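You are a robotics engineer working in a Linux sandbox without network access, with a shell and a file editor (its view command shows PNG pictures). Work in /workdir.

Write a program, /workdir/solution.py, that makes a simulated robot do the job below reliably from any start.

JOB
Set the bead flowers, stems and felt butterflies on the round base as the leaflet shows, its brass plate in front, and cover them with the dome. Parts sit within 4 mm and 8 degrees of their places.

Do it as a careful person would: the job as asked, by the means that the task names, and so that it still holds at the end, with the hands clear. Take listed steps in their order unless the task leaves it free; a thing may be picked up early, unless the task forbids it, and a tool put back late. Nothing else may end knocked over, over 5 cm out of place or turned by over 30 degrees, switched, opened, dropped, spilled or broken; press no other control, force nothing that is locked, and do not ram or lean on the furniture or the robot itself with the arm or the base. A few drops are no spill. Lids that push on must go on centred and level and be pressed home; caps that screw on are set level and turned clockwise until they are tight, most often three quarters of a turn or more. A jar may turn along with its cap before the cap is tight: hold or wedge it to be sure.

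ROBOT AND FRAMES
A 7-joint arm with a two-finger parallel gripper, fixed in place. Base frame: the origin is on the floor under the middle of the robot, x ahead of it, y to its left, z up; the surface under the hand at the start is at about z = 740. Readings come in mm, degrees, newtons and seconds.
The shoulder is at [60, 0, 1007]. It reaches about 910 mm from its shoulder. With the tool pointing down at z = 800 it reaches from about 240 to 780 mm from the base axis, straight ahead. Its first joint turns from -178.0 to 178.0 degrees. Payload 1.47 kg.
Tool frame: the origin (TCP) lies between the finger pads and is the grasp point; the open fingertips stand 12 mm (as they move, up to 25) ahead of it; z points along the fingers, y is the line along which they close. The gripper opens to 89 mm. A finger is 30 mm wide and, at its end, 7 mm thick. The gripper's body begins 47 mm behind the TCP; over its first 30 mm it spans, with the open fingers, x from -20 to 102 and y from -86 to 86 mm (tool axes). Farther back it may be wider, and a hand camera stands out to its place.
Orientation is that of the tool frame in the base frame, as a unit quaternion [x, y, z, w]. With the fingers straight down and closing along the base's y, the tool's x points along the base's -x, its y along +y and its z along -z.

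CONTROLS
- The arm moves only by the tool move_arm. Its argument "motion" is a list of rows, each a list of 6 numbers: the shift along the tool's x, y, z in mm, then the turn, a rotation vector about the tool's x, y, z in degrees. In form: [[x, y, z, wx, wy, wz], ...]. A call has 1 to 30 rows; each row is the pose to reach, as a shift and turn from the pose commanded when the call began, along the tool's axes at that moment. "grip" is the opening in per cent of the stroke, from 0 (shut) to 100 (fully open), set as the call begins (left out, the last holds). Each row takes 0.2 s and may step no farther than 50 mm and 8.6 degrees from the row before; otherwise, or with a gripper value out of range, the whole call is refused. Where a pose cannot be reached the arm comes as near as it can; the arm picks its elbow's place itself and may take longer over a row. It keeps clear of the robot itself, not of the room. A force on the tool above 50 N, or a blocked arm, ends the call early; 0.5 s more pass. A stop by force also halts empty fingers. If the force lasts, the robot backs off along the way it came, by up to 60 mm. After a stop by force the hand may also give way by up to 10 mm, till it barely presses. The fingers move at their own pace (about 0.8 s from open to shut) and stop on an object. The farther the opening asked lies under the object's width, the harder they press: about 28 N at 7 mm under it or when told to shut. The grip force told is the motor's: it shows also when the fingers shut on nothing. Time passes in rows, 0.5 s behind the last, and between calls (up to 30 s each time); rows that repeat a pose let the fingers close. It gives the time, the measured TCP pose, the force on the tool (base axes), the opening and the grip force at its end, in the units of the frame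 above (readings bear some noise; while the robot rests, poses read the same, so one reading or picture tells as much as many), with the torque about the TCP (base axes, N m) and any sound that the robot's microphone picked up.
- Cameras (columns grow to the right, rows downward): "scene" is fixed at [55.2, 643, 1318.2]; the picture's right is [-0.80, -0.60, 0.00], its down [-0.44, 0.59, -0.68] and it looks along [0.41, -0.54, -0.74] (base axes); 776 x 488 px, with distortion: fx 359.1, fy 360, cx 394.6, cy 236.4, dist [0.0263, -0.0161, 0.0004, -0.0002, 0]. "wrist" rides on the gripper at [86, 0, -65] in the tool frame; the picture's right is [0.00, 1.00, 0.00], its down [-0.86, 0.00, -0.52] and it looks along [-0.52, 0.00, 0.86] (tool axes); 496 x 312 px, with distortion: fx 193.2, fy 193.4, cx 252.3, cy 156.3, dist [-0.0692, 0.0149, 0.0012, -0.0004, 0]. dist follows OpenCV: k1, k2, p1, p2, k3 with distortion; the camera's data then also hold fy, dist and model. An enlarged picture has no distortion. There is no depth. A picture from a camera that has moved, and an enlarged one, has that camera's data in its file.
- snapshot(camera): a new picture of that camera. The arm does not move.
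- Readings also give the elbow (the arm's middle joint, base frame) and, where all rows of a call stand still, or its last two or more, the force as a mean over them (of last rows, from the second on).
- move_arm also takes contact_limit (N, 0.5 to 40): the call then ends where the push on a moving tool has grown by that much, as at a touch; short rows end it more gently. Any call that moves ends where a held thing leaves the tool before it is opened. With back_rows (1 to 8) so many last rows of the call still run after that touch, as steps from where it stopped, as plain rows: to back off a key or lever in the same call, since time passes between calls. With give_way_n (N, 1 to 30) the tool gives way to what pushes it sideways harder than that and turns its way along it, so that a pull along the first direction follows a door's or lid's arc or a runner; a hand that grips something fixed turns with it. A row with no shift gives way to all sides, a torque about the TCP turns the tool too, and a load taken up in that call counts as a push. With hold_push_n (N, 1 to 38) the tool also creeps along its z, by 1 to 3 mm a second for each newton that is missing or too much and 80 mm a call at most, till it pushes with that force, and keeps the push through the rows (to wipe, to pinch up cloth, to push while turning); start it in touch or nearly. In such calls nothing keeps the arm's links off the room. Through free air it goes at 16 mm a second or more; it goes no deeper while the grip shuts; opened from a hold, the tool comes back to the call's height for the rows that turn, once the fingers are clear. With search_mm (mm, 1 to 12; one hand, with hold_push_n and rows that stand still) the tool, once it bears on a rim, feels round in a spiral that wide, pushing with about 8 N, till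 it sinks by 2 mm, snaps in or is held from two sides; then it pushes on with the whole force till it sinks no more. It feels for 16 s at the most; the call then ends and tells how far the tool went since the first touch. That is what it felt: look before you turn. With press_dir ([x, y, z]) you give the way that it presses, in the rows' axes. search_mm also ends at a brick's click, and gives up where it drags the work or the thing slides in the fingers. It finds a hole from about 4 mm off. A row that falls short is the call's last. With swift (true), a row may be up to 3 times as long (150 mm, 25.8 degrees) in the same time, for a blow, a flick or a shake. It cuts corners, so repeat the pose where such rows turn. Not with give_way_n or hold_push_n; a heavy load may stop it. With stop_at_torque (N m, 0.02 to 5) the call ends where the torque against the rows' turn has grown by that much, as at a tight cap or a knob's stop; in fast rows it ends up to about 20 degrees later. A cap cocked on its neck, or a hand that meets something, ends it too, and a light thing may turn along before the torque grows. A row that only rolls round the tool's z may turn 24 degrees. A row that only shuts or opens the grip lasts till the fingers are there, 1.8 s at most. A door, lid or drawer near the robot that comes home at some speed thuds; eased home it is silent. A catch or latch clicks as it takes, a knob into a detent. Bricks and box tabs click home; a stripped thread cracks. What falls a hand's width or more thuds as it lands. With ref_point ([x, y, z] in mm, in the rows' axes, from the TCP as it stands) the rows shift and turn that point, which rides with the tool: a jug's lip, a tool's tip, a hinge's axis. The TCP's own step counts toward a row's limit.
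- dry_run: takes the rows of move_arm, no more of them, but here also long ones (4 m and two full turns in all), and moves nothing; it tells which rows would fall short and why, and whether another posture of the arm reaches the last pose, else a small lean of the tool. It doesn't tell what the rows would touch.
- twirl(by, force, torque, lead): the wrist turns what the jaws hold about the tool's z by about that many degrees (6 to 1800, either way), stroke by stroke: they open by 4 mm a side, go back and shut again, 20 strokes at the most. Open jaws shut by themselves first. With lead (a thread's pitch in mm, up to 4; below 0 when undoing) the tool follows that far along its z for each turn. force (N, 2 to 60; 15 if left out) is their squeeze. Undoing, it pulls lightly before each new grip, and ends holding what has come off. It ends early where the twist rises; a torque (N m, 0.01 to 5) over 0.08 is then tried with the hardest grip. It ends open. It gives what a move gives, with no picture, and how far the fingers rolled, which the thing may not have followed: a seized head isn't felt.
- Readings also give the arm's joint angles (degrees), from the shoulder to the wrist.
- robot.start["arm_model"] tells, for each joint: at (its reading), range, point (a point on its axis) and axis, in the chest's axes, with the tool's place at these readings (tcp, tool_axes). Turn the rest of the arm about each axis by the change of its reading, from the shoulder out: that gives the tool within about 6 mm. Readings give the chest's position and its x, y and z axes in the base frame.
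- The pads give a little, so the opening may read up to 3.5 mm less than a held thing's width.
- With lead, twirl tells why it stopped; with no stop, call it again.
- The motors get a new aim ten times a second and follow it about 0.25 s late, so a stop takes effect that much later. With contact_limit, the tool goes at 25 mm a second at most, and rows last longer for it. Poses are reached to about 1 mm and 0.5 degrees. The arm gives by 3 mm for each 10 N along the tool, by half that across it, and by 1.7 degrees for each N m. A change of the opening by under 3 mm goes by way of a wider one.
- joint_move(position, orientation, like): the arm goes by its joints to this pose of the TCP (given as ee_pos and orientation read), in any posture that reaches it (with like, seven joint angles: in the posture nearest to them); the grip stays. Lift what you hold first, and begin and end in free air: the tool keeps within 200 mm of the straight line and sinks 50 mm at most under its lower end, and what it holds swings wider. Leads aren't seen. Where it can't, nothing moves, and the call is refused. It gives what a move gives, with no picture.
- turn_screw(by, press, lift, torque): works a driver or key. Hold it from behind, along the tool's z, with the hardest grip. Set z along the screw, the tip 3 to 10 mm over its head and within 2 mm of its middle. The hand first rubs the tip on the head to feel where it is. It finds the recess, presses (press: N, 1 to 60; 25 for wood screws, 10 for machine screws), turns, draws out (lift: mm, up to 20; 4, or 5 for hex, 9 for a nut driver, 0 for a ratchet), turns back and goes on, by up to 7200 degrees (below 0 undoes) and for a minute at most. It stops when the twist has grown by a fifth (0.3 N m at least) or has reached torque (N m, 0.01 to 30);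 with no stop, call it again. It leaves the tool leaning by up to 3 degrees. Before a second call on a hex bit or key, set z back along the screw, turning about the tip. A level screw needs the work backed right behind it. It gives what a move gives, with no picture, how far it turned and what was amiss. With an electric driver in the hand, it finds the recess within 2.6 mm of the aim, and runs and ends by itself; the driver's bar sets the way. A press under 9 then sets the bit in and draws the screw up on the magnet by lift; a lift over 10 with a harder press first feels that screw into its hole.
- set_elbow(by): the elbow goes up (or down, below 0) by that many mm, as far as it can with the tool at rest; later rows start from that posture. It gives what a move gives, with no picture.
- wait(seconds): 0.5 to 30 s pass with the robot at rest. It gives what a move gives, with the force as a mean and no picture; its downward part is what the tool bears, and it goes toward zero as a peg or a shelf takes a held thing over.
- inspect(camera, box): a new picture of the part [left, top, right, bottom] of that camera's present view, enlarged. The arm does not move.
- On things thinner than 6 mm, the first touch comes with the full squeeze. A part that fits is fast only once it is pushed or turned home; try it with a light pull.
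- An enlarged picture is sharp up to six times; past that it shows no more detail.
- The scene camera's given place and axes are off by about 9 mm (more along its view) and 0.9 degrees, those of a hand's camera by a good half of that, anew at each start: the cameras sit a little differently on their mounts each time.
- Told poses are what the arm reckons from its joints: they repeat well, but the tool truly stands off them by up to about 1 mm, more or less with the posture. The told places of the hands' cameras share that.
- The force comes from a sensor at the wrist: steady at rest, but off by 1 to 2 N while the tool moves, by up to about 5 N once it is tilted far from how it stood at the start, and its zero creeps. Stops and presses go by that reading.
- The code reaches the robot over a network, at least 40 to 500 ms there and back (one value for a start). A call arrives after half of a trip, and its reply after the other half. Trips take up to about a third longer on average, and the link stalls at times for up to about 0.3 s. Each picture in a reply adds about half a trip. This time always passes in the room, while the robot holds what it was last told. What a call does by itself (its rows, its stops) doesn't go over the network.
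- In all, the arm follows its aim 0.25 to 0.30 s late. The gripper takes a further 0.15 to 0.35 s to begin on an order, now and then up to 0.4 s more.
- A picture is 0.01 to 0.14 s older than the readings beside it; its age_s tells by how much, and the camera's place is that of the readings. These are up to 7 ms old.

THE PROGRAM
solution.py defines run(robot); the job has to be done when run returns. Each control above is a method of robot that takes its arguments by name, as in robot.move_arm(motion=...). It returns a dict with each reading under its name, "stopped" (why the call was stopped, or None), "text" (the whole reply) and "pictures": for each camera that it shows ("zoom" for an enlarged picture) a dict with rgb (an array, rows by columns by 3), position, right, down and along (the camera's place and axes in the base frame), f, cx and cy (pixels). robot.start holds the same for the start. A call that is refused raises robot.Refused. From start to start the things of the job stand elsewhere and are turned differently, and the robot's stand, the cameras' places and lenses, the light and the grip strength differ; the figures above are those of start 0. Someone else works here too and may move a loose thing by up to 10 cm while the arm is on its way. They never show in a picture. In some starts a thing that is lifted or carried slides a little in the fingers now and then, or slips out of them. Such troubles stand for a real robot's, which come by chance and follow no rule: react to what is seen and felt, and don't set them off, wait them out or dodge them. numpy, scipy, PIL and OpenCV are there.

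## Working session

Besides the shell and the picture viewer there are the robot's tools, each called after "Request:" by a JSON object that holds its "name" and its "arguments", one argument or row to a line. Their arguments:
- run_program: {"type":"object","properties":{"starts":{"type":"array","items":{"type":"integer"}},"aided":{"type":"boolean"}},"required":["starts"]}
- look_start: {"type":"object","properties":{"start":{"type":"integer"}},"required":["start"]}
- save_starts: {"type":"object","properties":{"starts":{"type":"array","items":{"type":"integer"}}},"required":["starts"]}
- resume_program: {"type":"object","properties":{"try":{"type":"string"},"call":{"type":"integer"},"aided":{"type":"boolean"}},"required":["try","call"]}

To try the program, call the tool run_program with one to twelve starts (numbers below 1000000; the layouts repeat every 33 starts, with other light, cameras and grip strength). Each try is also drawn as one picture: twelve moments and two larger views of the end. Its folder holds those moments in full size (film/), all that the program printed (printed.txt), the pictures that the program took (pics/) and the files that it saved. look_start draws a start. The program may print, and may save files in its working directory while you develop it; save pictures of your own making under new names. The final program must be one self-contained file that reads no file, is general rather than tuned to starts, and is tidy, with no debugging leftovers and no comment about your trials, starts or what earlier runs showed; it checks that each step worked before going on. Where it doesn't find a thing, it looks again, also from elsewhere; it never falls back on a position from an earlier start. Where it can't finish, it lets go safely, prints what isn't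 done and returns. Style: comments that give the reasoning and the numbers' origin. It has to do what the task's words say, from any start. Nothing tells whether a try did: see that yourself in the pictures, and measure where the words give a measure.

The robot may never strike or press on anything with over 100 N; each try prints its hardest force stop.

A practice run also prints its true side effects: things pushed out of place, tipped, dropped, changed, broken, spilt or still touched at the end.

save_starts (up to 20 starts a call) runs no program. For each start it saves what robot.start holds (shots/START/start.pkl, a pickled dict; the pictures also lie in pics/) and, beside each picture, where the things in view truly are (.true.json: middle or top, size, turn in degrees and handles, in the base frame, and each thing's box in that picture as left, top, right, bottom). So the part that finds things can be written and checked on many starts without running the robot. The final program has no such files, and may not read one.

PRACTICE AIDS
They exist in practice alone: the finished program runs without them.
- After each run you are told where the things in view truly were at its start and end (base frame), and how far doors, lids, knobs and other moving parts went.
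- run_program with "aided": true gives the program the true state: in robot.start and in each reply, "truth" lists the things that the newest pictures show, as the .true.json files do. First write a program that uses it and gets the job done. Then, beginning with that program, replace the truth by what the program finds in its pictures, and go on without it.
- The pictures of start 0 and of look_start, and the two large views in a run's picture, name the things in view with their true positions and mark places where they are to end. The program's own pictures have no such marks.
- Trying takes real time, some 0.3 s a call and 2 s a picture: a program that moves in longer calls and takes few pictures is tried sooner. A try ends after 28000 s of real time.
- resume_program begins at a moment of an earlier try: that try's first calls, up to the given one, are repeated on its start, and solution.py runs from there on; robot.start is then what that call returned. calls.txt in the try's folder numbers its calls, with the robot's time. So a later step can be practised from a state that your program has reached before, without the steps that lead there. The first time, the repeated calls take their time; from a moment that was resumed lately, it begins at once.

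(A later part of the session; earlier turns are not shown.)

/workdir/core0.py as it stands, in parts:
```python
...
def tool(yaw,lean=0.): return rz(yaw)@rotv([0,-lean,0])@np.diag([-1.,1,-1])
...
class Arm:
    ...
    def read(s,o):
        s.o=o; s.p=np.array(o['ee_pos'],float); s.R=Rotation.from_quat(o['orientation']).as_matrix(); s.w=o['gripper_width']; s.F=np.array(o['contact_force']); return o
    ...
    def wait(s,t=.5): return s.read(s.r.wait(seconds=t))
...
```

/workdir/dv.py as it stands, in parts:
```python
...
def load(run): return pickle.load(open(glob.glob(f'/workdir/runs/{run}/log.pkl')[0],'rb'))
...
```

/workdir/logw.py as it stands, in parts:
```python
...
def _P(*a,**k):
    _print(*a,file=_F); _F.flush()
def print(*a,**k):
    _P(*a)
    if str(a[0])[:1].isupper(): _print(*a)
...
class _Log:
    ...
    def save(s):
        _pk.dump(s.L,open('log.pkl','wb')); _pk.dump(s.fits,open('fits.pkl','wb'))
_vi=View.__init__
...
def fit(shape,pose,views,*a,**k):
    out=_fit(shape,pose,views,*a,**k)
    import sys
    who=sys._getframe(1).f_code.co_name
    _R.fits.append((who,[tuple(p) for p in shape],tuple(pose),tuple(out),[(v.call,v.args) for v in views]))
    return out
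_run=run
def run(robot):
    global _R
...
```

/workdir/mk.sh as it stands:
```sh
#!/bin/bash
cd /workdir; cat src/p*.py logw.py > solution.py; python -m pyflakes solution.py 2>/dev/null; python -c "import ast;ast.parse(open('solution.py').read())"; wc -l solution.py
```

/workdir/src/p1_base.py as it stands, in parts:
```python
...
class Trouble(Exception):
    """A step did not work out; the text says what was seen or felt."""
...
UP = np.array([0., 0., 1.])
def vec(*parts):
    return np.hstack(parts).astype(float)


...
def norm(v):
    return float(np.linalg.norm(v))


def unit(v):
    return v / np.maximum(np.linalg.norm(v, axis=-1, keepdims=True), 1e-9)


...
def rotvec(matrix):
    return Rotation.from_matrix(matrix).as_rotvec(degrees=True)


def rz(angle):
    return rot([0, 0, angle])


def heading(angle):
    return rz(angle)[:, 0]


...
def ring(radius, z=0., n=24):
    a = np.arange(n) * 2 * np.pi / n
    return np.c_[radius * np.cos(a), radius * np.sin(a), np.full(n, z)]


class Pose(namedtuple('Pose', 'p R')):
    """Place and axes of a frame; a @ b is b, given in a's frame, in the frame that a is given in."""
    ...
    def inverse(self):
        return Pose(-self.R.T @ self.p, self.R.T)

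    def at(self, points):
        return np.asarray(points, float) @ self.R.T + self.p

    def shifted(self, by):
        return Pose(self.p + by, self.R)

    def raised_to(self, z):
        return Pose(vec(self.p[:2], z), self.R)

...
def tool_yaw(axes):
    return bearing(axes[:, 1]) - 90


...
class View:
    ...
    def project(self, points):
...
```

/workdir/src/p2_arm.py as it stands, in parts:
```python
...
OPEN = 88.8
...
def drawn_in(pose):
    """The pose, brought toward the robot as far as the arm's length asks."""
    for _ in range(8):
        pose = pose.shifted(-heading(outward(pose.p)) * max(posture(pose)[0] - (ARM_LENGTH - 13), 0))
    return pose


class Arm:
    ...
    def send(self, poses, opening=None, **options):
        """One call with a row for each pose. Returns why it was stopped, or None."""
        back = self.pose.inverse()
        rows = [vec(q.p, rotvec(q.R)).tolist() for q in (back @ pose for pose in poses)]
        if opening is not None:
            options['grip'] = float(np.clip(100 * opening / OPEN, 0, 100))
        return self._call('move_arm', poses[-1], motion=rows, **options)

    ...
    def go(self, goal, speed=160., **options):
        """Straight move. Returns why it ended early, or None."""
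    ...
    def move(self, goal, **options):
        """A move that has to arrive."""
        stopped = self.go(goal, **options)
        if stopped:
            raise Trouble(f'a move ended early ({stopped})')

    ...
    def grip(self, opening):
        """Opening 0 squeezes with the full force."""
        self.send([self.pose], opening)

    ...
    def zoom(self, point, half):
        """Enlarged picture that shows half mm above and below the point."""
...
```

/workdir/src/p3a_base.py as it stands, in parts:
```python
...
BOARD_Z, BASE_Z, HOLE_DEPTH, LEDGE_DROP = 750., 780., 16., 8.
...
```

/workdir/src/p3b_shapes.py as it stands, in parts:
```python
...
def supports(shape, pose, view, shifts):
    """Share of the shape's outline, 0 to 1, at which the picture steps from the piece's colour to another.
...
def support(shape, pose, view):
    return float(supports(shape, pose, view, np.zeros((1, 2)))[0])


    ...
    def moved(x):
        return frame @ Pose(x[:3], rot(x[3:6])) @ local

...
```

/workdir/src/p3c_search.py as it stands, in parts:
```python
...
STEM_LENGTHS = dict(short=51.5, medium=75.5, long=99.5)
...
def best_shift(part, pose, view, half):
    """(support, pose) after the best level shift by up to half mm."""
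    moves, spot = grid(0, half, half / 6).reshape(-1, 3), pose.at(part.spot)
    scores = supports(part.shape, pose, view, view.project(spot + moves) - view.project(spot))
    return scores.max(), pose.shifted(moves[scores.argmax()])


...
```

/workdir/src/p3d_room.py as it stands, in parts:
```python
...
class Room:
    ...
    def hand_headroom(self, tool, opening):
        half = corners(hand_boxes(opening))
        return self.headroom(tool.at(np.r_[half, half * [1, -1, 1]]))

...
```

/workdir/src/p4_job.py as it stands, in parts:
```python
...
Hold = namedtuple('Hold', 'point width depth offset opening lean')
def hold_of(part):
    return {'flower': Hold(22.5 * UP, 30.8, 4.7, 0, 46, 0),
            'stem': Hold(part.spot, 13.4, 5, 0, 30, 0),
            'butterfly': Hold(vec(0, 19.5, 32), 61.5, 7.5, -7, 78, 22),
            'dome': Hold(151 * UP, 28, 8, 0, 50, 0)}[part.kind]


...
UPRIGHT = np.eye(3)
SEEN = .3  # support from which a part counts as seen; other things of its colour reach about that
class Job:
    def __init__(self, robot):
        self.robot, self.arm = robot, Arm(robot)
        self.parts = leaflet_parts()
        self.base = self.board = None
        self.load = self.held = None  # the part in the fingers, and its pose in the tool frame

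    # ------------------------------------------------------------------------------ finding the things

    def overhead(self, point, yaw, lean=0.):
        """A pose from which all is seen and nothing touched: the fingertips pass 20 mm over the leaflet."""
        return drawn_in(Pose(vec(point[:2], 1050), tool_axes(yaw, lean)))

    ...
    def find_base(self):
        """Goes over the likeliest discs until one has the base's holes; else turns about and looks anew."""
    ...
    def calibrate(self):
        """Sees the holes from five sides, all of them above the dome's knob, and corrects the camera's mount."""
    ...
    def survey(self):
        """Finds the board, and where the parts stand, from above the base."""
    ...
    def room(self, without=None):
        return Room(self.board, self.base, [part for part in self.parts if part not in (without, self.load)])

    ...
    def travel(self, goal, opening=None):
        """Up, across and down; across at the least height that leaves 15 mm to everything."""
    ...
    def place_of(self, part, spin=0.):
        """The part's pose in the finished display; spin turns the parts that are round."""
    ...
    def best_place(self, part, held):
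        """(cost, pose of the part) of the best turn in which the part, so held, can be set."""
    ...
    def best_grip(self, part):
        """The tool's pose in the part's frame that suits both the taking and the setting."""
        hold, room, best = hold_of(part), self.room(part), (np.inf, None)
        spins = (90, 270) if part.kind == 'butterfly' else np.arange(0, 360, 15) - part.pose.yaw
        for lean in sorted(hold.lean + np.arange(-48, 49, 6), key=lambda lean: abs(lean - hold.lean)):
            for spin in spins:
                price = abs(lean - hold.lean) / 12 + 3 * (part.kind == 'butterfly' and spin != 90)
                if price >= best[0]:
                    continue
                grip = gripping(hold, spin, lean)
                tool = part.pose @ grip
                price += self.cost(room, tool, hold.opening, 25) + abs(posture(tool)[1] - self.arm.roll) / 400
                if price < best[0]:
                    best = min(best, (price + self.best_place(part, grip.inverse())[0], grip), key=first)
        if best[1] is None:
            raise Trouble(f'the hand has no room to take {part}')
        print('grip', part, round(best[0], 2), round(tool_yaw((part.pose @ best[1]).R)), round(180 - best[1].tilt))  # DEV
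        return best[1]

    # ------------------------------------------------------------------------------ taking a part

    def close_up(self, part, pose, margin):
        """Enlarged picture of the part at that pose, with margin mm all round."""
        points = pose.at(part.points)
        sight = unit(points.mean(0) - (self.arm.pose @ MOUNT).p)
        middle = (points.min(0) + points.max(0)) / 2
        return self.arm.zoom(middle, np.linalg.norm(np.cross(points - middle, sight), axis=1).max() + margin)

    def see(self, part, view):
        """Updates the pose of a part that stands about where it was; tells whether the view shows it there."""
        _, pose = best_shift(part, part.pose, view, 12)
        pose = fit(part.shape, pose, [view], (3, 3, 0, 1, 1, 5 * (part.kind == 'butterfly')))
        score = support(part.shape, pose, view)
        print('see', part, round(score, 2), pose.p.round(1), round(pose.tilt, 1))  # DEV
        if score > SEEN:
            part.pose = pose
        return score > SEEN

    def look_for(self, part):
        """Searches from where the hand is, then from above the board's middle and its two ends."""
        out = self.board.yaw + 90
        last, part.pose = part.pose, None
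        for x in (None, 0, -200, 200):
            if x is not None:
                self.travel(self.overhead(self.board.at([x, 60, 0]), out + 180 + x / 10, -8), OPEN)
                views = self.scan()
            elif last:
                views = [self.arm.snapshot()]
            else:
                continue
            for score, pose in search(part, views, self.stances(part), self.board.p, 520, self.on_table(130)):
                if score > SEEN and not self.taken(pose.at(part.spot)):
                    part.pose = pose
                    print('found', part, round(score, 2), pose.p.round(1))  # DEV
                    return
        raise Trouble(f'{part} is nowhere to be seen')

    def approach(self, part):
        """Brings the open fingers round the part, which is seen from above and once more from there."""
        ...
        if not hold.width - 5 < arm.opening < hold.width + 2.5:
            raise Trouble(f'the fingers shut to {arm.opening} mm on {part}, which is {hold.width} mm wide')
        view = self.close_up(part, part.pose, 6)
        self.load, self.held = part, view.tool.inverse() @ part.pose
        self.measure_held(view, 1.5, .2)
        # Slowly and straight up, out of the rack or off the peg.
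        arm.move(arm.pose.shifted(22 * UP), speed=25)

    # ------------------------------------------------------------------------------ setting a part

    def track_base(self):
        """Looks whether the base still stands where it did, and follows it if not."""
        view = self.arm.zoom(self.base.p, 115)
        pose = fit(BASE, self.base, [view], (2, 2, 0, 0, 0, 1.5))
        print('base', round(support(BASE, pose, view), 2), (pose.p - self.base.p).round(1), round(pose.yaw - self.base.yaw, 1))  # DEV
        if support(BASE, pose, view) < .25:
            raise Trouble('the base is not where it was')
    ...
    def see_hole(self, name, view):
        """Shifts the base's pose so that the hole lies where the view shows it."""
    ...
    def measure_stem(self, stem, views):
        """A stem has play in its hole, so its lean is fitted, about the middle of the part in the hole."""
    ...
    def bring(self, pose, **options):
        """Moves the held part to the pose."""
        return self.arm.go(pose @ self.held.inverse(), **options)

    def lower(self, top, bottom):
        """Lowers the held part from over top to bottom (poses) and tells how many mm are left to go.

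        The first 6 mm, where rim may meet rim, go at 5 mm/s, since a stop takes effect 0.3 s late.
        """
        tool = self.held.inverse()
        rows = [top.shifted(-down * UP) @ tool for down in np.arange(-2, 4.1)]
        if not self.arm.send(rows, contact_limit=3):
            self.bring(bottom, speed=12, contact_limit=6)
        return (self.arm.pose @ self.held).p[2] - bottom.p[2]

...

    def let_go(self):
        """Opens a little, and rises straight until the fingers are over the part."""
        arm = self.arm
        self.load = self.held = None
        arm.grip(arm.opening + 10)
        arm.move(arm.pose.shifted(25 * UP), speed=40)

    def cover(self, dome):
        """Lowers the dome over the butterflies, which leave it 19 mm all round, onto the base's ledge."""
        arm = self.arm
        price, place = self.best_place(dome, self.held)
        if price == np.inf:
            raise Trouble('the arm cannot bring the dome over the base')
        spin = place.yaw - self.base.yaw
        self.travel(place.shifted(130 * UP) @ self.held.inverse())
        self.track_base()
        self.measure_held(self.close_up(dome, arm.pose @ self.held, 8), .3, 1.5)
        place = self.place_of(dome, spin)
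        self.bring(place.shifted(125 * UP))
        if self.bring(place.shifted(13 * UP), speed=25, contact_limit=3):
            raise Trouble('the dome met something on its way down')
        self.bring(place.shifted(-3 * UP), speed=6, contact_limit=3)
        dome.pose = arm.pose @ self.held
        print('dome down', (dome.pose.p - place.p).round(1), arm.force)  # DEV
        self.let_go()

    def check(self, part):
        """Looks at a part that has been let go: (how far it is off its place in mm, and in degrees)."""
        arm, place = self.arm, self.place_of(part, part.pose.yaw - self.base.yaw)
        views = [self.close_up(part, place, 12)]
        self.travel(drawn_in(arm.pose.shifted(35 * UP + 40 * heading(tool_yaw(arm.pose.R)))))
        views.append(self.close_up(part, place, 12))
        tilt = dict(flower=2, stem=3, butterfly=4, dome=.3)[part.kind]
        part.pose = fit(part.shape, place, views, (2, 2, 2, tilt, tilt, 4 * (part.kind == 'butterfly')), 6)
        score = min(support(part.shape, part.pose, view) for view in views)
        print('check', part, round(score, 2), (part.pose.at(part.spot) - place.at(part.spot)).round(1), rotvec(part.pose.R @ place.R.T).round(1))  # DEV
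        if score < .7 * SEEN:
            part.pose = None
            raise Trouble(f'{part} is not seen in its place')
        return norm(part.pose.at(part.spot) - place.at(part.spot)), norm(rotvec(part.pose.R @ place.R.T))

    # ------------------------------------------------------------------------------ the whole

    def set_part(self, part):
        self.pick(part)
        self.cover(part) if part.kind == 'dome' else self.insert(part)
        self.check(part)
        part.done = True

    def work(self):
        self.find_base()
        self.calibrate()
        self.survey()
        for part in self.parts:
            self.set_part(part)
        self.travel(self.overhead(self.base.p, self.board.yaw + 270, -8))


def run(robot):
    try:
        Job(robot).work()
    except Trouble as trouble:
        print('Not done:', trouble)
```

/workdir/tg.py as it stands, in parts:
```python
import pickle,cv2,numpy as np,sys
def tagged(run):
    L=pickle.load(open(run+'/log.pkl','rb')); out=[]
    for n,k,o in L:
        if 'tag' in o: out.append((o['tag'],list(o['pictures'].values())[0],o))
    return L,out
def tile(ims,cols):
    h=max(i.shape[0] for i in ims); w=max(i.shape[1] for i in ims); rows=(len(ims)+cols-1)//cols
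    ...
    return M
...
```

```bash
cd /workdir && awk '/grip the medium/,/grip the orange/' runs/012_start5/trace.txt | cut -c1-170; cat > t9.py <<'E'
from dv import *
L=load('012*')
last=None
for c in range(120,230):
    o=L[c][2]
    s=[(t['centre'],t['yaw'],t.get('tilt'),t['foot_top_z']) for t in o.get('truth',[]) or [] if 'long' in t['name']]
    if s and s!=last: print(c,s); last=s
E
python t9.py
```

```text
grip the medium stem 1.65 -240 0
  [121] move 2 t=194.1 p=[436.5, 379.7, 883.5] F=[0.2, 0.4, -0.1] w=23.0 j=[38, 18, 9, 109, -4, 54, 152] 
  [122] move 13 t=197.4 p=[111.7, 479.5, 882.7] F=[0.3, -0.1, -0.2] w=30.4 j=[57, 9, 28, 122, -6, 50, 148] grip=33.8 
  [123] pic
see the medium stem 0.74 [126.2 460.3 750. ] 0.7
  [124] move 4 t=199.1 p=[126.9, 459.3, 855.7] F=[0.4, 0.0, -0.4] w=30.4 j=[55, 8, 27, 128, -5, 45, 145] 
  [125] move 8 t=201.3 p=[126.9, 459.0, 827.5] F=[0.6, 0.3, -0.1] w=30.4 j=[56, 12, 26, 129, -8, 40, 147] contact_limit=4 
  [126] pic
two the medium stem 0.57 [124.86 462.59 750.73] 3.2 2.0
  [127] move 2 t=202.6 p=[127.5, 458.4, 828.4] F=[0.3, 0.2, -0.3] w=30.4 j=[55, 12, 26, 129, -7, 40, 147] 
  [128] move 1 t=204.1 p=[127.5, 458.6, 828.8] F=[0.4, -0.1, -0.4] w=14.0 j=[55, 12, 26, 129, -7, 40, 147] grip=0.0 
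  [129] pic
held the medium stem 0.69 moved [4.66 0.27 0.43] rot [-0.1 -4.4 -0. ]
  [130] move 7 t=206.3 p=[127.4, 459.1, 851.3] F=[0.3, 0.2, -0.1] w=14.0 j=[55, 9, 27, 128, -5, 43, 145] 
  [131] move 4 t=207.9 p=[127.6, 459.1, 913.8] F=[0.4, 0.6, -0.6] w=14.0 j=[54, 2, 28, 124, -1, 53, 142] 
  [132] move 11 t=210.8 p=[376.2, 391.1, 913.8] F=[0.2, 0.2, -0.2] w=14.0 j=[40, 14, 13, 108, -8, 64, 149] 
  [133] pic
base 0.8 [-1.4  0.4 -0. ] 0.6
  [134] move 4 t=212.5 p=[376.5, 391.4, 868.9] F=[0.3, 0.0, -0.1] w=14.0 j=[41, 17, 13, 111, -9, 58, 150] 
  [135] pic
held the medium stem 0.76 moved [-7.57 -0.28 -0.69] rot [-0.3  7.3  0. ]
hole medium 0.39 [-0.09  0.06  0.  ]
  [136] move 4 t=214.2 p=[375.7, 389.4, 862.8] F=[0.5, 0.1, -0.6] w=14.0 j=[38, 13, 14, 119, -4, 47, 145] 
  [137] move 7 t=216.3 p=[375.7, 389.4, 855.9] F=[-0.1, 0.8, -0.4] w=14.0 j=[38, 14, 14, 120, -4, 46, 145] contact_limit=3 
  [138] move 7 t=218.3 p=[375.9, 389.7, 844.7] F=[0.1, -0.3, -0.1] w=14.0 j=[38, 15, 13, 120, -4, 45, 146] contact_limit=6 
lower the medium stem 0 0.0 [ 0.1 -0.3 -0.1]
  [139] move 1 t=219.8 p=[375.9, 389.7, 844.7] F=[0.4, -0.2, 0.0] w=23.8 j=[38, 15, 13, 120, -4, 45, 146] grip=27.0 
  [140] move 6 t=221.6 p=[375.7, 389.3, 869.8] F=[0.7, 0.0, -0.4] w=23.8 j=[38, 13, 14, 119, -3, 48, 145] 
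  [141] pic
  [142] move 4 t=223.2 p=[376.5, 429.7, 904.6] F=[0.4, 0.2, -0.6] w=23.8 j=[40, 16, 14, 108, -4, 56, 148] 
  [143] pic
check the medium stem 0.58 [-0.2  0.   0.4] [1.1 0.  0. ]
  [144] move 7 t=225.6 p=[377.0, 429.6, 1049.8] F=[0.3, 0.1, -0.7] w=23.8 j=[40, 11, 15, 91, -2, 78, 147] 
  [145] move 23 t=230.9 p=[420.8, 386.3, 1049.6] F=[0.2, 0.0, -0.4] w=88.5 j=[27, 3, 20, 102, -2, 67, 3] grip=100.0 
  [146] pic
  [147] pic
  [148] pic
  [149] pic
  [150] pic
  [151] pic
found the long stem 0.43 [203.7 381.2 750. ]
grip the long stem 1.63 -120 0
  [152] move 10 t=242.7 p=[191.9, 358.5, 1048.9] F=[0.2, 0.0, -0.4] w=29.6 j=[37, -22, 27, 122, 10, 77, 1] grip=33.8 
  [153] move 7 t=244.7 p=[192.2, 359.3, 906.3] F=[0.2, 0.3, -0.2] w=29.6 j=[37, -14, 32, 140, 9, 52, 2] 
  [154] pic
see the long stem 0.85 [203.1 378.8 750. ] 1.5
  [155] move 4 t=246.4 p=[206.1, 380.5, 879.3] F=[0.4, 0.1, 0.1] w=29.6 j=[35, -5, 33, 136, 4, 49, 6] 
  [156] move 8 t=248.7 p=[205.4, 380.7, 850.9] F=[0.4, 0.3, -0.5] w=29.6 j=[35, -1, 34, 138, 1, 44, 8] contact_limit=4 
  [157] pic
two the long stem 0.85 [203.05 378.51 749.49] 1.6 -3.8
  [158] move 2 t=249.9 p=[205.5, 380.8, 851.2] F=[0.2, 0.1, -0.6] w=29.6 j=[35, -1, 34, 138, 1, 44, 8] 
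  [159] move 1 t=251.4 p=[205.5, 380.8, 851.1] F=[0.4, 0.0, -0.5] w=13.7 j=[35, -1, 34, 138, 1, 44, 8] grip=0.0 
  [160] pic
held the long stem 0.88 moved [-0.3   0.04 -0.  ] rot [-0.4 -0.2 -0. ]
  [161] move 7 t=253.6 p=[205.6, 380.6, 874.0] F=[0.3, 0.0, -0.7] w=13.7 j=[35, -4, 33, 137, 3, 48, 6] 
  [162] move 5 t=255.5 p=[205.5, 380.8, 962.1] F=[0.7, 0.4, -0.5] w=13.7 j=[36, -12, 31, 129, 7, 63, 3] 
  [163] move 9 t=258.0 p=[429.0, 393.4, 962.1] F=[0.2, 0.1, -0.1] w=13.7 j=[26, 14, 23, 102, -7, 65, 17] 
  [164] move 2 t=259.0 p=[428.9, 394.3, 938.4] F=[0.3, 0.0, -0.2] w=13.7 j=[27, 15, 23, 104, -7, 62, 18] 
  [165] pic
base 0.68 [-0.4 -0.1 -0. ] 0.4
  [166] move 4 t=260.7 p=[429.0, 393.7, 892.4] F=[0.1, 0.6, -0.2] w=13.7 j=[27, 18, 22, 108, -9, 55, 19] 
  [167] pic
held the long stem 0.87 moved [-2.7  -0.33  0.74] rot [-0.2  1.9 -0. ]
hole long 0.87 [-0.27 -0.46  0.  ]
  [168] move 2 t=262.2 p=[429.3, 394.1, 885.5] F=[0.4, 0.2, -0.5] w=13.7 j=[27, 20, 22, 106, -9, 57, 19] 
  [169] move 7 t=264.2 p=[429.7, 394.1, 878.2] F=[0.4, 0.1, -0.3] w=13.7 j=[28, 21, 22, 106, -10, 56, 19] contact_limit=3 
  [170] move 7 t=266.3 p=[428.9, 394.1, 866.5] F=[0.2, 0.2, -0.2] w=13.3 j=[28, 22, 22, 107, -10, 54, 20] contact_limit=6 
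lower the long stem 0 0.0 [ 0.2  0.2 -0.2]
  [171] move 1 t=267.6 p=[428.9, 394.2, 866.6] F=[0.2, 0.1, 0.1] w=23.0 j=[28, 22, 22, 107, -10, 54, 20] grip=26.2 
  [172] move 6 t=269.4 p=[429.3, 393.7, 892.3] F=[0.4, 0.2, -0.4] w=23.0 j=[27, 20, 22, 106, -9, 58, 19] 
  [173] pic
  [174] move 4 t=271.1 p=[395.5, 370.9, 926.6] F=[0.2, -0.1, -0.3] w=23.0 j=[26, 10, 23, 113, -5, 60, 17] 
  [175] pic
check the long stem 0.76 [ 4.4 -1.6  1.5] [1.2 3.5 0. ]
grip the orange butterfly 3.94 45 22
120 [([205.0, 382.0, 800.0], -45.0, 0, [750.0, 850.0])]
159 [([205.0, 382.0, 800.0], -45.0, 1, [750.0, 851.0])]
161 [([205.0, 381.0, 823.0], -45.0, 1, [773.0, 873.0])]
162 [([205.0, 382.0, 911.0], -45.0, 1, [861.0, 961.0])]
163 [([431.0, 395.0, 911.0], -71.0, 2, [861.0, 962.0])]
164 [([430.0, 396.0, 887.0], -71.0, 2, [837.0, 938.0])]
165 [([430.0, 395.0, 887.0], -71.0, 2, [837.0, 938.0])]
166 [([431.0, 395.0, 842.0], -71.0, 2, [791.0, 892.0])]
168 [([430.0, 394.0, 834.0], -71.0, 0, [784.0, 885.0])]
169 [([430.0, 394.0, 827.0], -71.0, 1, [777.0, 878.0])]
170 [([429.0, 394.0, 815.0], -71.0, 1, [765.0, 866.0])]
171 [([431.0, 393.0, 815.0], -72.0, 3, [764.0, 865.0])]
```

```bash
cd /workdir && cp -r src src_v1 && python - <<'E'
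import re
s=open('src/p4_job.py').read()

a=s.index("    def see(self, part, view):"); b=s.index("    def look_for(self, part):")
s=s[:a]+'''    def see(self, part, view):
        """Updates the pose of a part that stands about where it was; tells whether the view shows it there."""
        _, pose = best_shift(part, part.pose, view, 12)
        pose = fit(part.shape, pose, [view], (3, 3, 0, 0, 0, 5 * (part.kind == 'butterfly')))
        score = support(part.shape, pose, view)
        print('see', part, round(score, 2), pose.p.round(1), round(pose.tilt, 1))  # DEV
        if score > SEEN:
            part.pose = pose
        return score > SEEN

'''+s[b:]

a=s.index("        tool = part.pose @ grip\n        arm.move(tool.shifted(28 * UP))"); b=s.index("    # ------------------------------------------------------------------------------ setting a part")
s=s[:a]+'''        tool = part.pose @ grip
        arm.move(tool.shifted(28 * UP))
        arm.move(tool, speed=25, contact_limit=4)
        beside = self.close_up(part, part.pose, 6)
        tilt = 1.5 if part.kind == 'butterfly' else .1
        part.pose = fit(part.shape, part.pose, [above, beside], (2, 2, 2, tilt, tilt, 3 * (part.kind == 'butterfly')), 3,
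                        Pose(part.pose.at(hold.point), UPRIGHT))
        print('two', part, round(support(part.shape, part.pose, beside), 2), part.pose.p.round(2), round(part.pose.tilt, 1), round(part.pose.yaw, 1))  # DEV
        if support(part.shape, part.pose, beside) < SEEN:
            raise Trouble(f'{part} is not between the fingers')
        arm.move(Pose((part.pose @ grip).p, (part.pose @ grip).R if part.kind == 'butterfly' else tool.R))
        return beside

    def fit_held(self, part, pose, view):
        """The pose that one view gives for a part between the pads, where it is free to slide and to nod."""
        frame = Pose(pose.at(hold_of(part).point), rz(tool_yaw(view.tool.R)))
        pitch = .3 if part.kind == 'dome' else 3
        return fit(part.shape, pose, [view], (.5, .7, 1.5, pitch / 2, pitch, 2 * (part.kind == 'butterfly')), 3, frame)

    def measure_held(self, view=None):
        """Updates the held part's pose in the tool frame, and tells by how many mm its origin has moved."""
        part, before = self.load, self.held
        view = view or self.close_up(part, self.arm.pose @ before, 12)
        expected = view.tool @ before.shifted(-self.skew)
        slides = np.arange(0, 13.)[:, None] * -UP
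        spot = expected.at(part.spot)
        scores = supports(part.shape, expected, view, view.project(spot + slides) - view.project(spot))
        pose = self.fit_held(part, expected.shifted(slides[(scores - .01 * np.arange(13)).argmax()]), view)
        score = support(part.shape, pose, view)
        print('held', part, round(score, 2), 'moved', ((pose.p - expected.p) @ rz(tool_yaw(view.tool.R))).round(2), 'rot', (rotvec(pose.R @ expected.R.T) @ rz(tool_yaw(view.tool.R))).round(1))  # DEV
        if score < .8 * SEEN:
            raise Trouble(f'{part} is not seen in the fingers')
        self.held = (view.tool.inverse() @ pose).shifted(self.skew)
        return norm(self.held.p - before.p)

    def take_hold(self, part):
        arm, hold = self.arm, hold_of(part)
        beside = self.approach(part)
        # One view tells distance by size alone. What it makes of the pose known from two is its bias, to be taken off.
        alone = self.fit_held(part, part.pose, beside)
        sight = unit(part.pose.at(part.spot) - beside.eye.p)
        self.skew = (part.pose.at(part.spot) - alone.at(part.spot)) @ sight * sight @ beside.tool.R
        print('skew', (self.skew @ beside.tool.R.T @ sight).round(2), (rotvec(alone.R @ part.pose.R.T) @ rz(tool_yaw(beside.tool.R))).round(1))  # DEV
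        arm.grip(0)
        self.load, self.held = part, arm.pose.inverse() @ part.pose
        if not hold.width - 5 < arm.opening < hold.width + 2.5:
            raise Trouble(f'the fingers shut to {arm.opening} mm on {part}, which is {hold.width} mm wide')

    def pick(self, part):
        self.take_hold(part)
        # Slowly and straight up, out of the rack or off the peg.
        self.arm.move(self.arm.pose.shifted(22 * UP), speed=25)
        self.measure_held()

'''+s[b:]

a=s.index("    def lower(self, top, bottom):"); b=s.index("    def let_go(self):")
s=s[:a]+'''    def enter(self, mouth):
        """Lowers the held part 5 mm past the pose mouth. Returns None, or how far it came when it met something.

        It goes at 5 mm/s, since a stop takes effect 0.3 s late.
        """
        self.bring(mouth.shifted(3 * UP))
        rows = [mouth.shifted(-down * UP) @ self.held.inverse() for down in np.arange(-2, 5.1)]
        if self.arm.send(rows, contact_limit=3):
            return mouth.p[2] - (self.arm.pose @ self.held).p[2]
        return None

    def seat(self, place):
        """Lowers the held part till it bears, or as far as the hand has room, and lets it go."""
        part, arm = self.load, self.arm
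        short = .8 - self.room().hand_headroom(place @ self.held.inverse(), arm.opening)
        if not self.bring(place.shifted(max(short, 2) * UP), speed=12, contact_limit=6) and short < 2:
            self.bring(place.shifted(max(short, -1.2) * UP), speed=3, contact_limit=2)
        part.pose = arm.pose @ self.held
        print('seat', part, (part.pose.p - place.p).round(2), arm.force)  # DEV
        self.let_go()

    def insert(self, part):
        """Sets a flower or stem in its hole, or a butterfly on its stem."""
        arm, stem = self.arm, part.stem
        price, place = self.best_place(part, self.held)
        if price == np.inf:
            raise Trouble(f'the hand has no room to set {part}')
        spin = place.yaw - self.base.yaw

        def mouth():
            """The part's pose as it is about to go in."""
            place = self.place_of(part, spin)
            return Pose(stem.pose.at(STEM_LENGTHS[stem.name] * UP) if stem else place.p + HOLE_DEPTH * UP, place.R)

        self.travel(drawn_in(mouth().shifted(55 * UP) @ self.held.inverse()))
        self.measure_held()
        views = [self.track_base()]
        if stem:
            views = [self.close_up(stem, stem.pose, 10)]
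            if self.measure_stem(stem, views) < .6 * SEEN:
                stem.done = False
                raise Trouble(f'{stem} is not seen in its hole')
        # A pin finds its hole from 0.7 mm off. After the first misses, the aim goes round in steps of about twice that.
        offsets = [(0, 0), (0, 0), (1.2, 0), (-1.2, 0), (0, 1.2), (0, -1.2), (2.4, 0), (-2.4, 0)]
        for attempt, offset in enumerate(offsets):
            for _ in range(3):
                self.travel(mouth().shifted(9 * UP) @ self.held.inverse())
                points = np.r_[(arm.pose @ self.held).at(part.points), mouth().at(ring(8, -22 if stem else 0))]
                view = arm.zoom((points.min(0) + points.max(0)) / 2, .42 * np.ptp(points[:, 2]) + 16)
                if self.measure_held(view) < 1.5:
                    break
            if stem:
                self.measure_stem(stem, views + [view])
            else:
                self.see_hole(part.name, view)
            offset = rz(tool_yaw(arm.pose.R)) @ vec(offset, 0)
            depth = self.enter(mouth().shifted(offset))
            print('enter', part, attempt, depth, arm.force)  # DEV
            if depth is None or depth > 3.5:
                return self.seat(self.place_of(part, spin).shifted(offset))
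            # Rim met rim. The picture cannot tell a shift along the line of sight, but the height of the touch does.
            sight = unit(mouth().p - view.eye.p)
            shift = np.clip((depth - .6) / sight[2], -3, 3) * sight @ arm.pose.R * (attempt == 0)
            self.skew, self.held = self.skew + shift, self.held.shifted(shift)
            arm.move(arm.pose.shifted(5 * UP))
        raise Trouble(f'{part} does not go in')

'''+s[b:]
s=s.replace("self.measure_held(self.close_up(dome, arm.pose @ self.held, 8), .3, 1.5)","self.measure_held()")

a=s.index("    def check(self, part):")
s=s[:a]+'''    def check(self, part):
        """Looks from two sides at a part that has been let go; tells how far it is off its place, in tolerances."""
        arm, place = self.arm, self.place_of(part, part.pose.yaw - self.base.yaw)
        views = [self.close_up(part, place, 12)]
        turn = Pose(place.p, rz(60 * np.sign(arm.roll))) @ Pose(-place.p, UPRIGHT)
        self.travel(drawn_in((turn @ arm.pose).shifted(35 * UP + 25 * turn.R @ heading(tool_yaw(arm.pose.R)))))
        views.append(self.close_up(part, place, 12))
        tilt = dict(flower=2, stem=3, butterfly=4, dome=.3)[part.kind]
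        play = 3 if part.kind in ('butterfly', 'dome') else .7
        part.pose = fit(part.shape, place, views, (play, play, 2, tilt, tilt, 4 * (part.kind == 'butterfly')), 6)
        score = min(support(part.shape, part.pose, view) for view in views)
        print('check', part, round(score, 2), (part.pose.at(part.spot) - place.at(part.spot)).round(1), rotvec(part.pose.R @ place.R.T).round(1))  # DEV
        if score < .7 * SEEN:
            part.pose = None
            raise Trouble(f'{part} is not seen in its place')
        return max(norm(part.pose.at(part.spot) - place.at(part.spot)) / 4, norm(rotvec(part.pose.R @ place.R.T)) / 8)

    def straighten(self, part):
        """Takes hold of a part that leans in its seat and moves it upright; a butterfly takes its stem along."""
        self.take_hold(part)
        self.measure_held()
        place = self.place_of(part, part.pose.yaw - self.base.yaw)
        self.bring(place.shifted(2 * UP), speed=6)
        self.seat(place)

    # ------------------------------------------------------------------------------ the whole

    def set_part(self, part):
        if self.load is not part:
            self.pick(part)
        self.cover(part) if part.kind == 'dome' else self.insert(part)
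        for _ in range(3):
            if self.check(part) < .6 or part.kind == 'dome':
                break
            self.straighten(part)
        part.done = True

    def recover(self):
        """Gets clear after a step that failed."""
        arm = self.arm
        if self.load:
            arm.grip(0)
            if abs(arm.opening - hold_of(self.load).width) > 5:
                self.load.pose = self.load = self.held = None
        if not self.load:
            arm.grip(min(arm.opening + 10, OPEN))
        arm.go(drawn_in(arm.pose.raised_to(max(arm.pose.p[2], 960))))

    def work(self):
        if not self.board:
            self.find_base()
            self.calibrate()
            self.survey()
        for part in self.parts:
            for _ in range(3):
                if part.done or part.stem and not part.stem.done or self.load not in (None, part):
                    break
                try:
                    self.set_part(part)
                except Trouble as trouble:
                    print('Trouble:', part, trouble)
                    self.recover()
                    if 'nowhere' in str(trouble): break
        self.travel(self.overhead(self.base.p, self.board.yaw + 270, -8))
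        print('Missing:', [str(part) for part in self.parts if not part.done])


def run(robot):
    try:
        Job(robot).work()
    except Trouble as trouble:
        print('Not done:', trouble)
'''
s=s.replace("        self.load = self.held = None  # the part in the fingers, and its pose in the tool frame\n","        self.load = self.held = None  # the part in the fingers, and its pose in the tool frame\n        self.skew = np.zeros(3)  # what has to be added to that pose as a single picture gives it\n")
open('src/p4_job.py','w').write(s)

l=open('logw.py').read()
l=l.replace("_run=run\n",'''_STATES={}
def _state(j):
    T=lambda p: None if p is None else tuple(p)
    return dict(base=T(j.base),board=T(j.board),me=j.arm.mount_error,gains=j.arm.gains,lens={k:v for k,v in j.arm.lens.items()},parts=[(T(p.pose),p.done) for p in j.parts],load=j.load and j.parts.index(j.load),held=T(j.held),skew=j.skew,pose=T(j.arm.pose),hold=getattr(j,'hold',None) and tuple(j.hold))
def _hook(name):
    f=getattr(Job,name)
    def g(self,*a,**k):
        n=len(_R.L)-1+_OFF; _STATES[n]=_state(self); _P(f'== {name} {a[0] if a else ""} after call {n}')
        return f(self,*a,**k)
    setattr(Job,name,g)
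for _n in ('set_part','recover','turn_base','review'):
    if hasattr(Job,_n): _hook(_n)
_OFF=0
_ji=Job.__init__
def _jinit(self,robot):
    global _OFF
    S=None
    if robot.start['time']>0:
        run_,n=open('/workdir/resume.txt').read().split(); _OFF=int(n)
        import glob as _g
        S=_pk.load(open(_g.glob(f'/workdir/runs/{run_}*')[0]+'/states.pkl','rb'))[_OFF]
        robot.start=dict(robot.L[0][2]); 
        if 'ee_pos' not in robot.start: robot.start=dict(robot._r.wait(seconds=.5)); _OFF+=1
        robot.start['pictures']={'wrist':S['lens']}
    _ji(self,robot)
    if S:
        P=lambda t: None if t is None else Pose(*t)
        self.base,self.board,self.held,self.skew=P(S['base']),P(S['board']),P(S['held']),S['skew']
        self.arm.mount_error,self.arm.gains,self.arm.pose=S['me'],S['gains'],P(S['pose'])
        for p,(q,d) in zip(self.parts,S['parts']): p.pose,p.done=P(q),d
        self.load=None if S['load'] is None else self.parts[S['load']]
        if S.get('hold'): self.hold=Hold(*S['hold'])
Job.__init__=_jinit
_run=run
''').replace("_pk.dump(s.fits,open('fits.pkl','wb'))","_pk.dump(s.fits,open('fits.pkl','wb')); _pk.dump(_STATES,open('states.pkl','wb'))")
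open('logw.py','w').write(l)
E
./mk.sh
```

```text
1388 solution.py
```

Request:
{"name": "run_program", "arguments": {
  "starts": [5,3],
  "aided": true
}}

```text
start 5: the program ran to its end; ended at 589 s after 380 calls; force stops 0; side effects: none; picture: runs/013_start5/film.png
truly, at the start (base frame, mm): round walnut base middle [414.0, 378.0, 765.0], turned -45.0 degrees; red bead flower middle [463.0, 124.0, 765.0], turned -45.0 degrees; yellow bead flower middle [509.0, 78.0, 765.0], turned -45.0 degrees; pink bead flower middle [417.0, 170.0, 765.0], turned -45.0 degrees; short brass stem middle [166.0, 421.0, 776.0], turned -45.0 degrees; orange felt butterfly middle [247.0, 622.0, 781.0], turned -45.0 degrees; medium brass stem middle [127.0, 460.0, 788.0], turned -45.0 degrees; blue felt butterfly middle [216.0, 506.0, 781.0], turned -45.0 degrees; long brass stem middle [205.0, 382.0, 800.0], turned -45.0 degrees; purple felt butterfly middle [329.0, 541.0, 781.0], turned -45.0 degrees; clear display dome middle [587.0, 212.0, 831.0], turned -45.0 degrees; grey bead board middle [378.0, 343.0, 757.0], turned -45.0 degrees; dome display leaflet middle [552.0, 569.0, 873.0], turned -42.0 degrees
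truly, at the end (base frame, mm): round walnut base middle [413.0, 379.0, 765.0], turned -45.0 degrees; red bead flower middle [376.0, 341.0, 780.0], turned -16.0 degrees; yellow bead flower middle [403.0, 439.0, 780.0], turned -1.0 degrees; pink bead flower middle [473.0, 368.0, 780.0], turned -11.0 degrees; short brass stem middle [426.0, 340.0, 790.0], turned -70.0 degrees; orange felt butterfly middle [427.0, 341.0, 822.0], turned -45.0 degrees; medium brass stem middle [375.0, 391.0, 802.0], turned -78.0 degrees; blue felt butterfly middle [375.0, 391.0, 846.0], turned -45.0 degrees; purple felt butterfly middle [426.0, 392.0, 871.0], turned -45.0 degrees; clear display dome middle [413.0, 379.0, 853.0], turned -47.0 degrees; grey bead board middle [378.0, 343.0, 757.0], turned -45.0 degrees; dome display leaflet middle [552.0, 569.0, 873.0], turned -42.0 degrees
Trouble: the red flower a move ended early (stopped in row 1: the held thing left the tool; the commanded pose is now the measured one)
Trouble: the short stem a move ended early (it fell short)
Trouble: the medium stem a move ended early (stopped in row 1: the held thing left the tool; the commanded pose is now the measured one)
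Missing: []

start 3: the program ran to its end; ended at 804 s after 421 calls; force stops 0; side effects: none; picture: runs/013_start3/film.png
truly, at the start (base frame, mm): round walnut base middle [449.0, 343.0, 765.0], turned -45.0 degrees; red bead flower middle [499.0, 88.0, 765.0], turned -45.0 degrees; yellow bead flower middle [544.0, 43.0, 765.0], turned -45.0 degrees; pink bead flower middle [442.0, 142.0, 765.0], turned 179.0 degrees; short brass stem middle [201.0, 385.0, 776.0], turned -45.0 degrees; orange felt butterfly middle [283.0, 587.0, 781.0], turned -45.0 degrees; medium brass stem middle [163.0, 424.0, 788.0], turned -45.0 degrees; blue felt butterfly middle [251.0, 470.0, 781.0], turned -45.0 degrees; long brass stem middle [240.0, 347.0, 800.0], turned -45.0 degrees; purple felt butterfly middle [364.0, 506.0, 781.0], turned -45.0 degrees; clear display dome middle [622.0, 177.0, 831.0], turned -45.0 degrees; grey bead board middle [414.0, 308.0, 757.0], turned -45.0 degrees
truly, at the end (base frame, mm): round walnut base middle [449.0, 343.0, 765.0], turned -45.0 degrees; red bead flower middle [411.0, 305.0, 780.0], turned -16.0 degrees; yellow bead flower middle [438.0, 403.0, 780.0], turned 1.0 degrees; pink bead flower middle [509.0, 332.0, 780.0], turned -166.0 degrees; short brass stem middle [462.0, 305.0, 790.0], turned -72.0 degrees; orange felt butterfly middle [462.0, 305.0, 822.0], turned -46.0 degrees; medium brass stem middle [404.0, 354.0, 786.0], turned -76.0 degrees; blue felt butterfly middle [251.0, 470.0, 781.0], turned -45.0 degrees; long brass stem middle [464.0, 357.0, 815.0], turned -62.0 degrees; purple felt butterfly middle [463.0, 356.0, 871.0], turned -45.0 degrees; clear display dome middle [450.0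, 344.0, 853.0], turned -41.0 degrees; grey bead board middle [414.0, 308.0, 757.0], turned -45.0 degrees; dome display leaflet middle [661.0, 465.0, 873.0], turned -43.0 degrees
Trouble: the medium stem the medium stem is not seen in its place
Trouble: the medium stem the medium stem does not stay where it was seen
Trouble: the medium stem the medium stem does not stay where it was seen
Missing: ['the medium stem', 'the blue butterfly']
```

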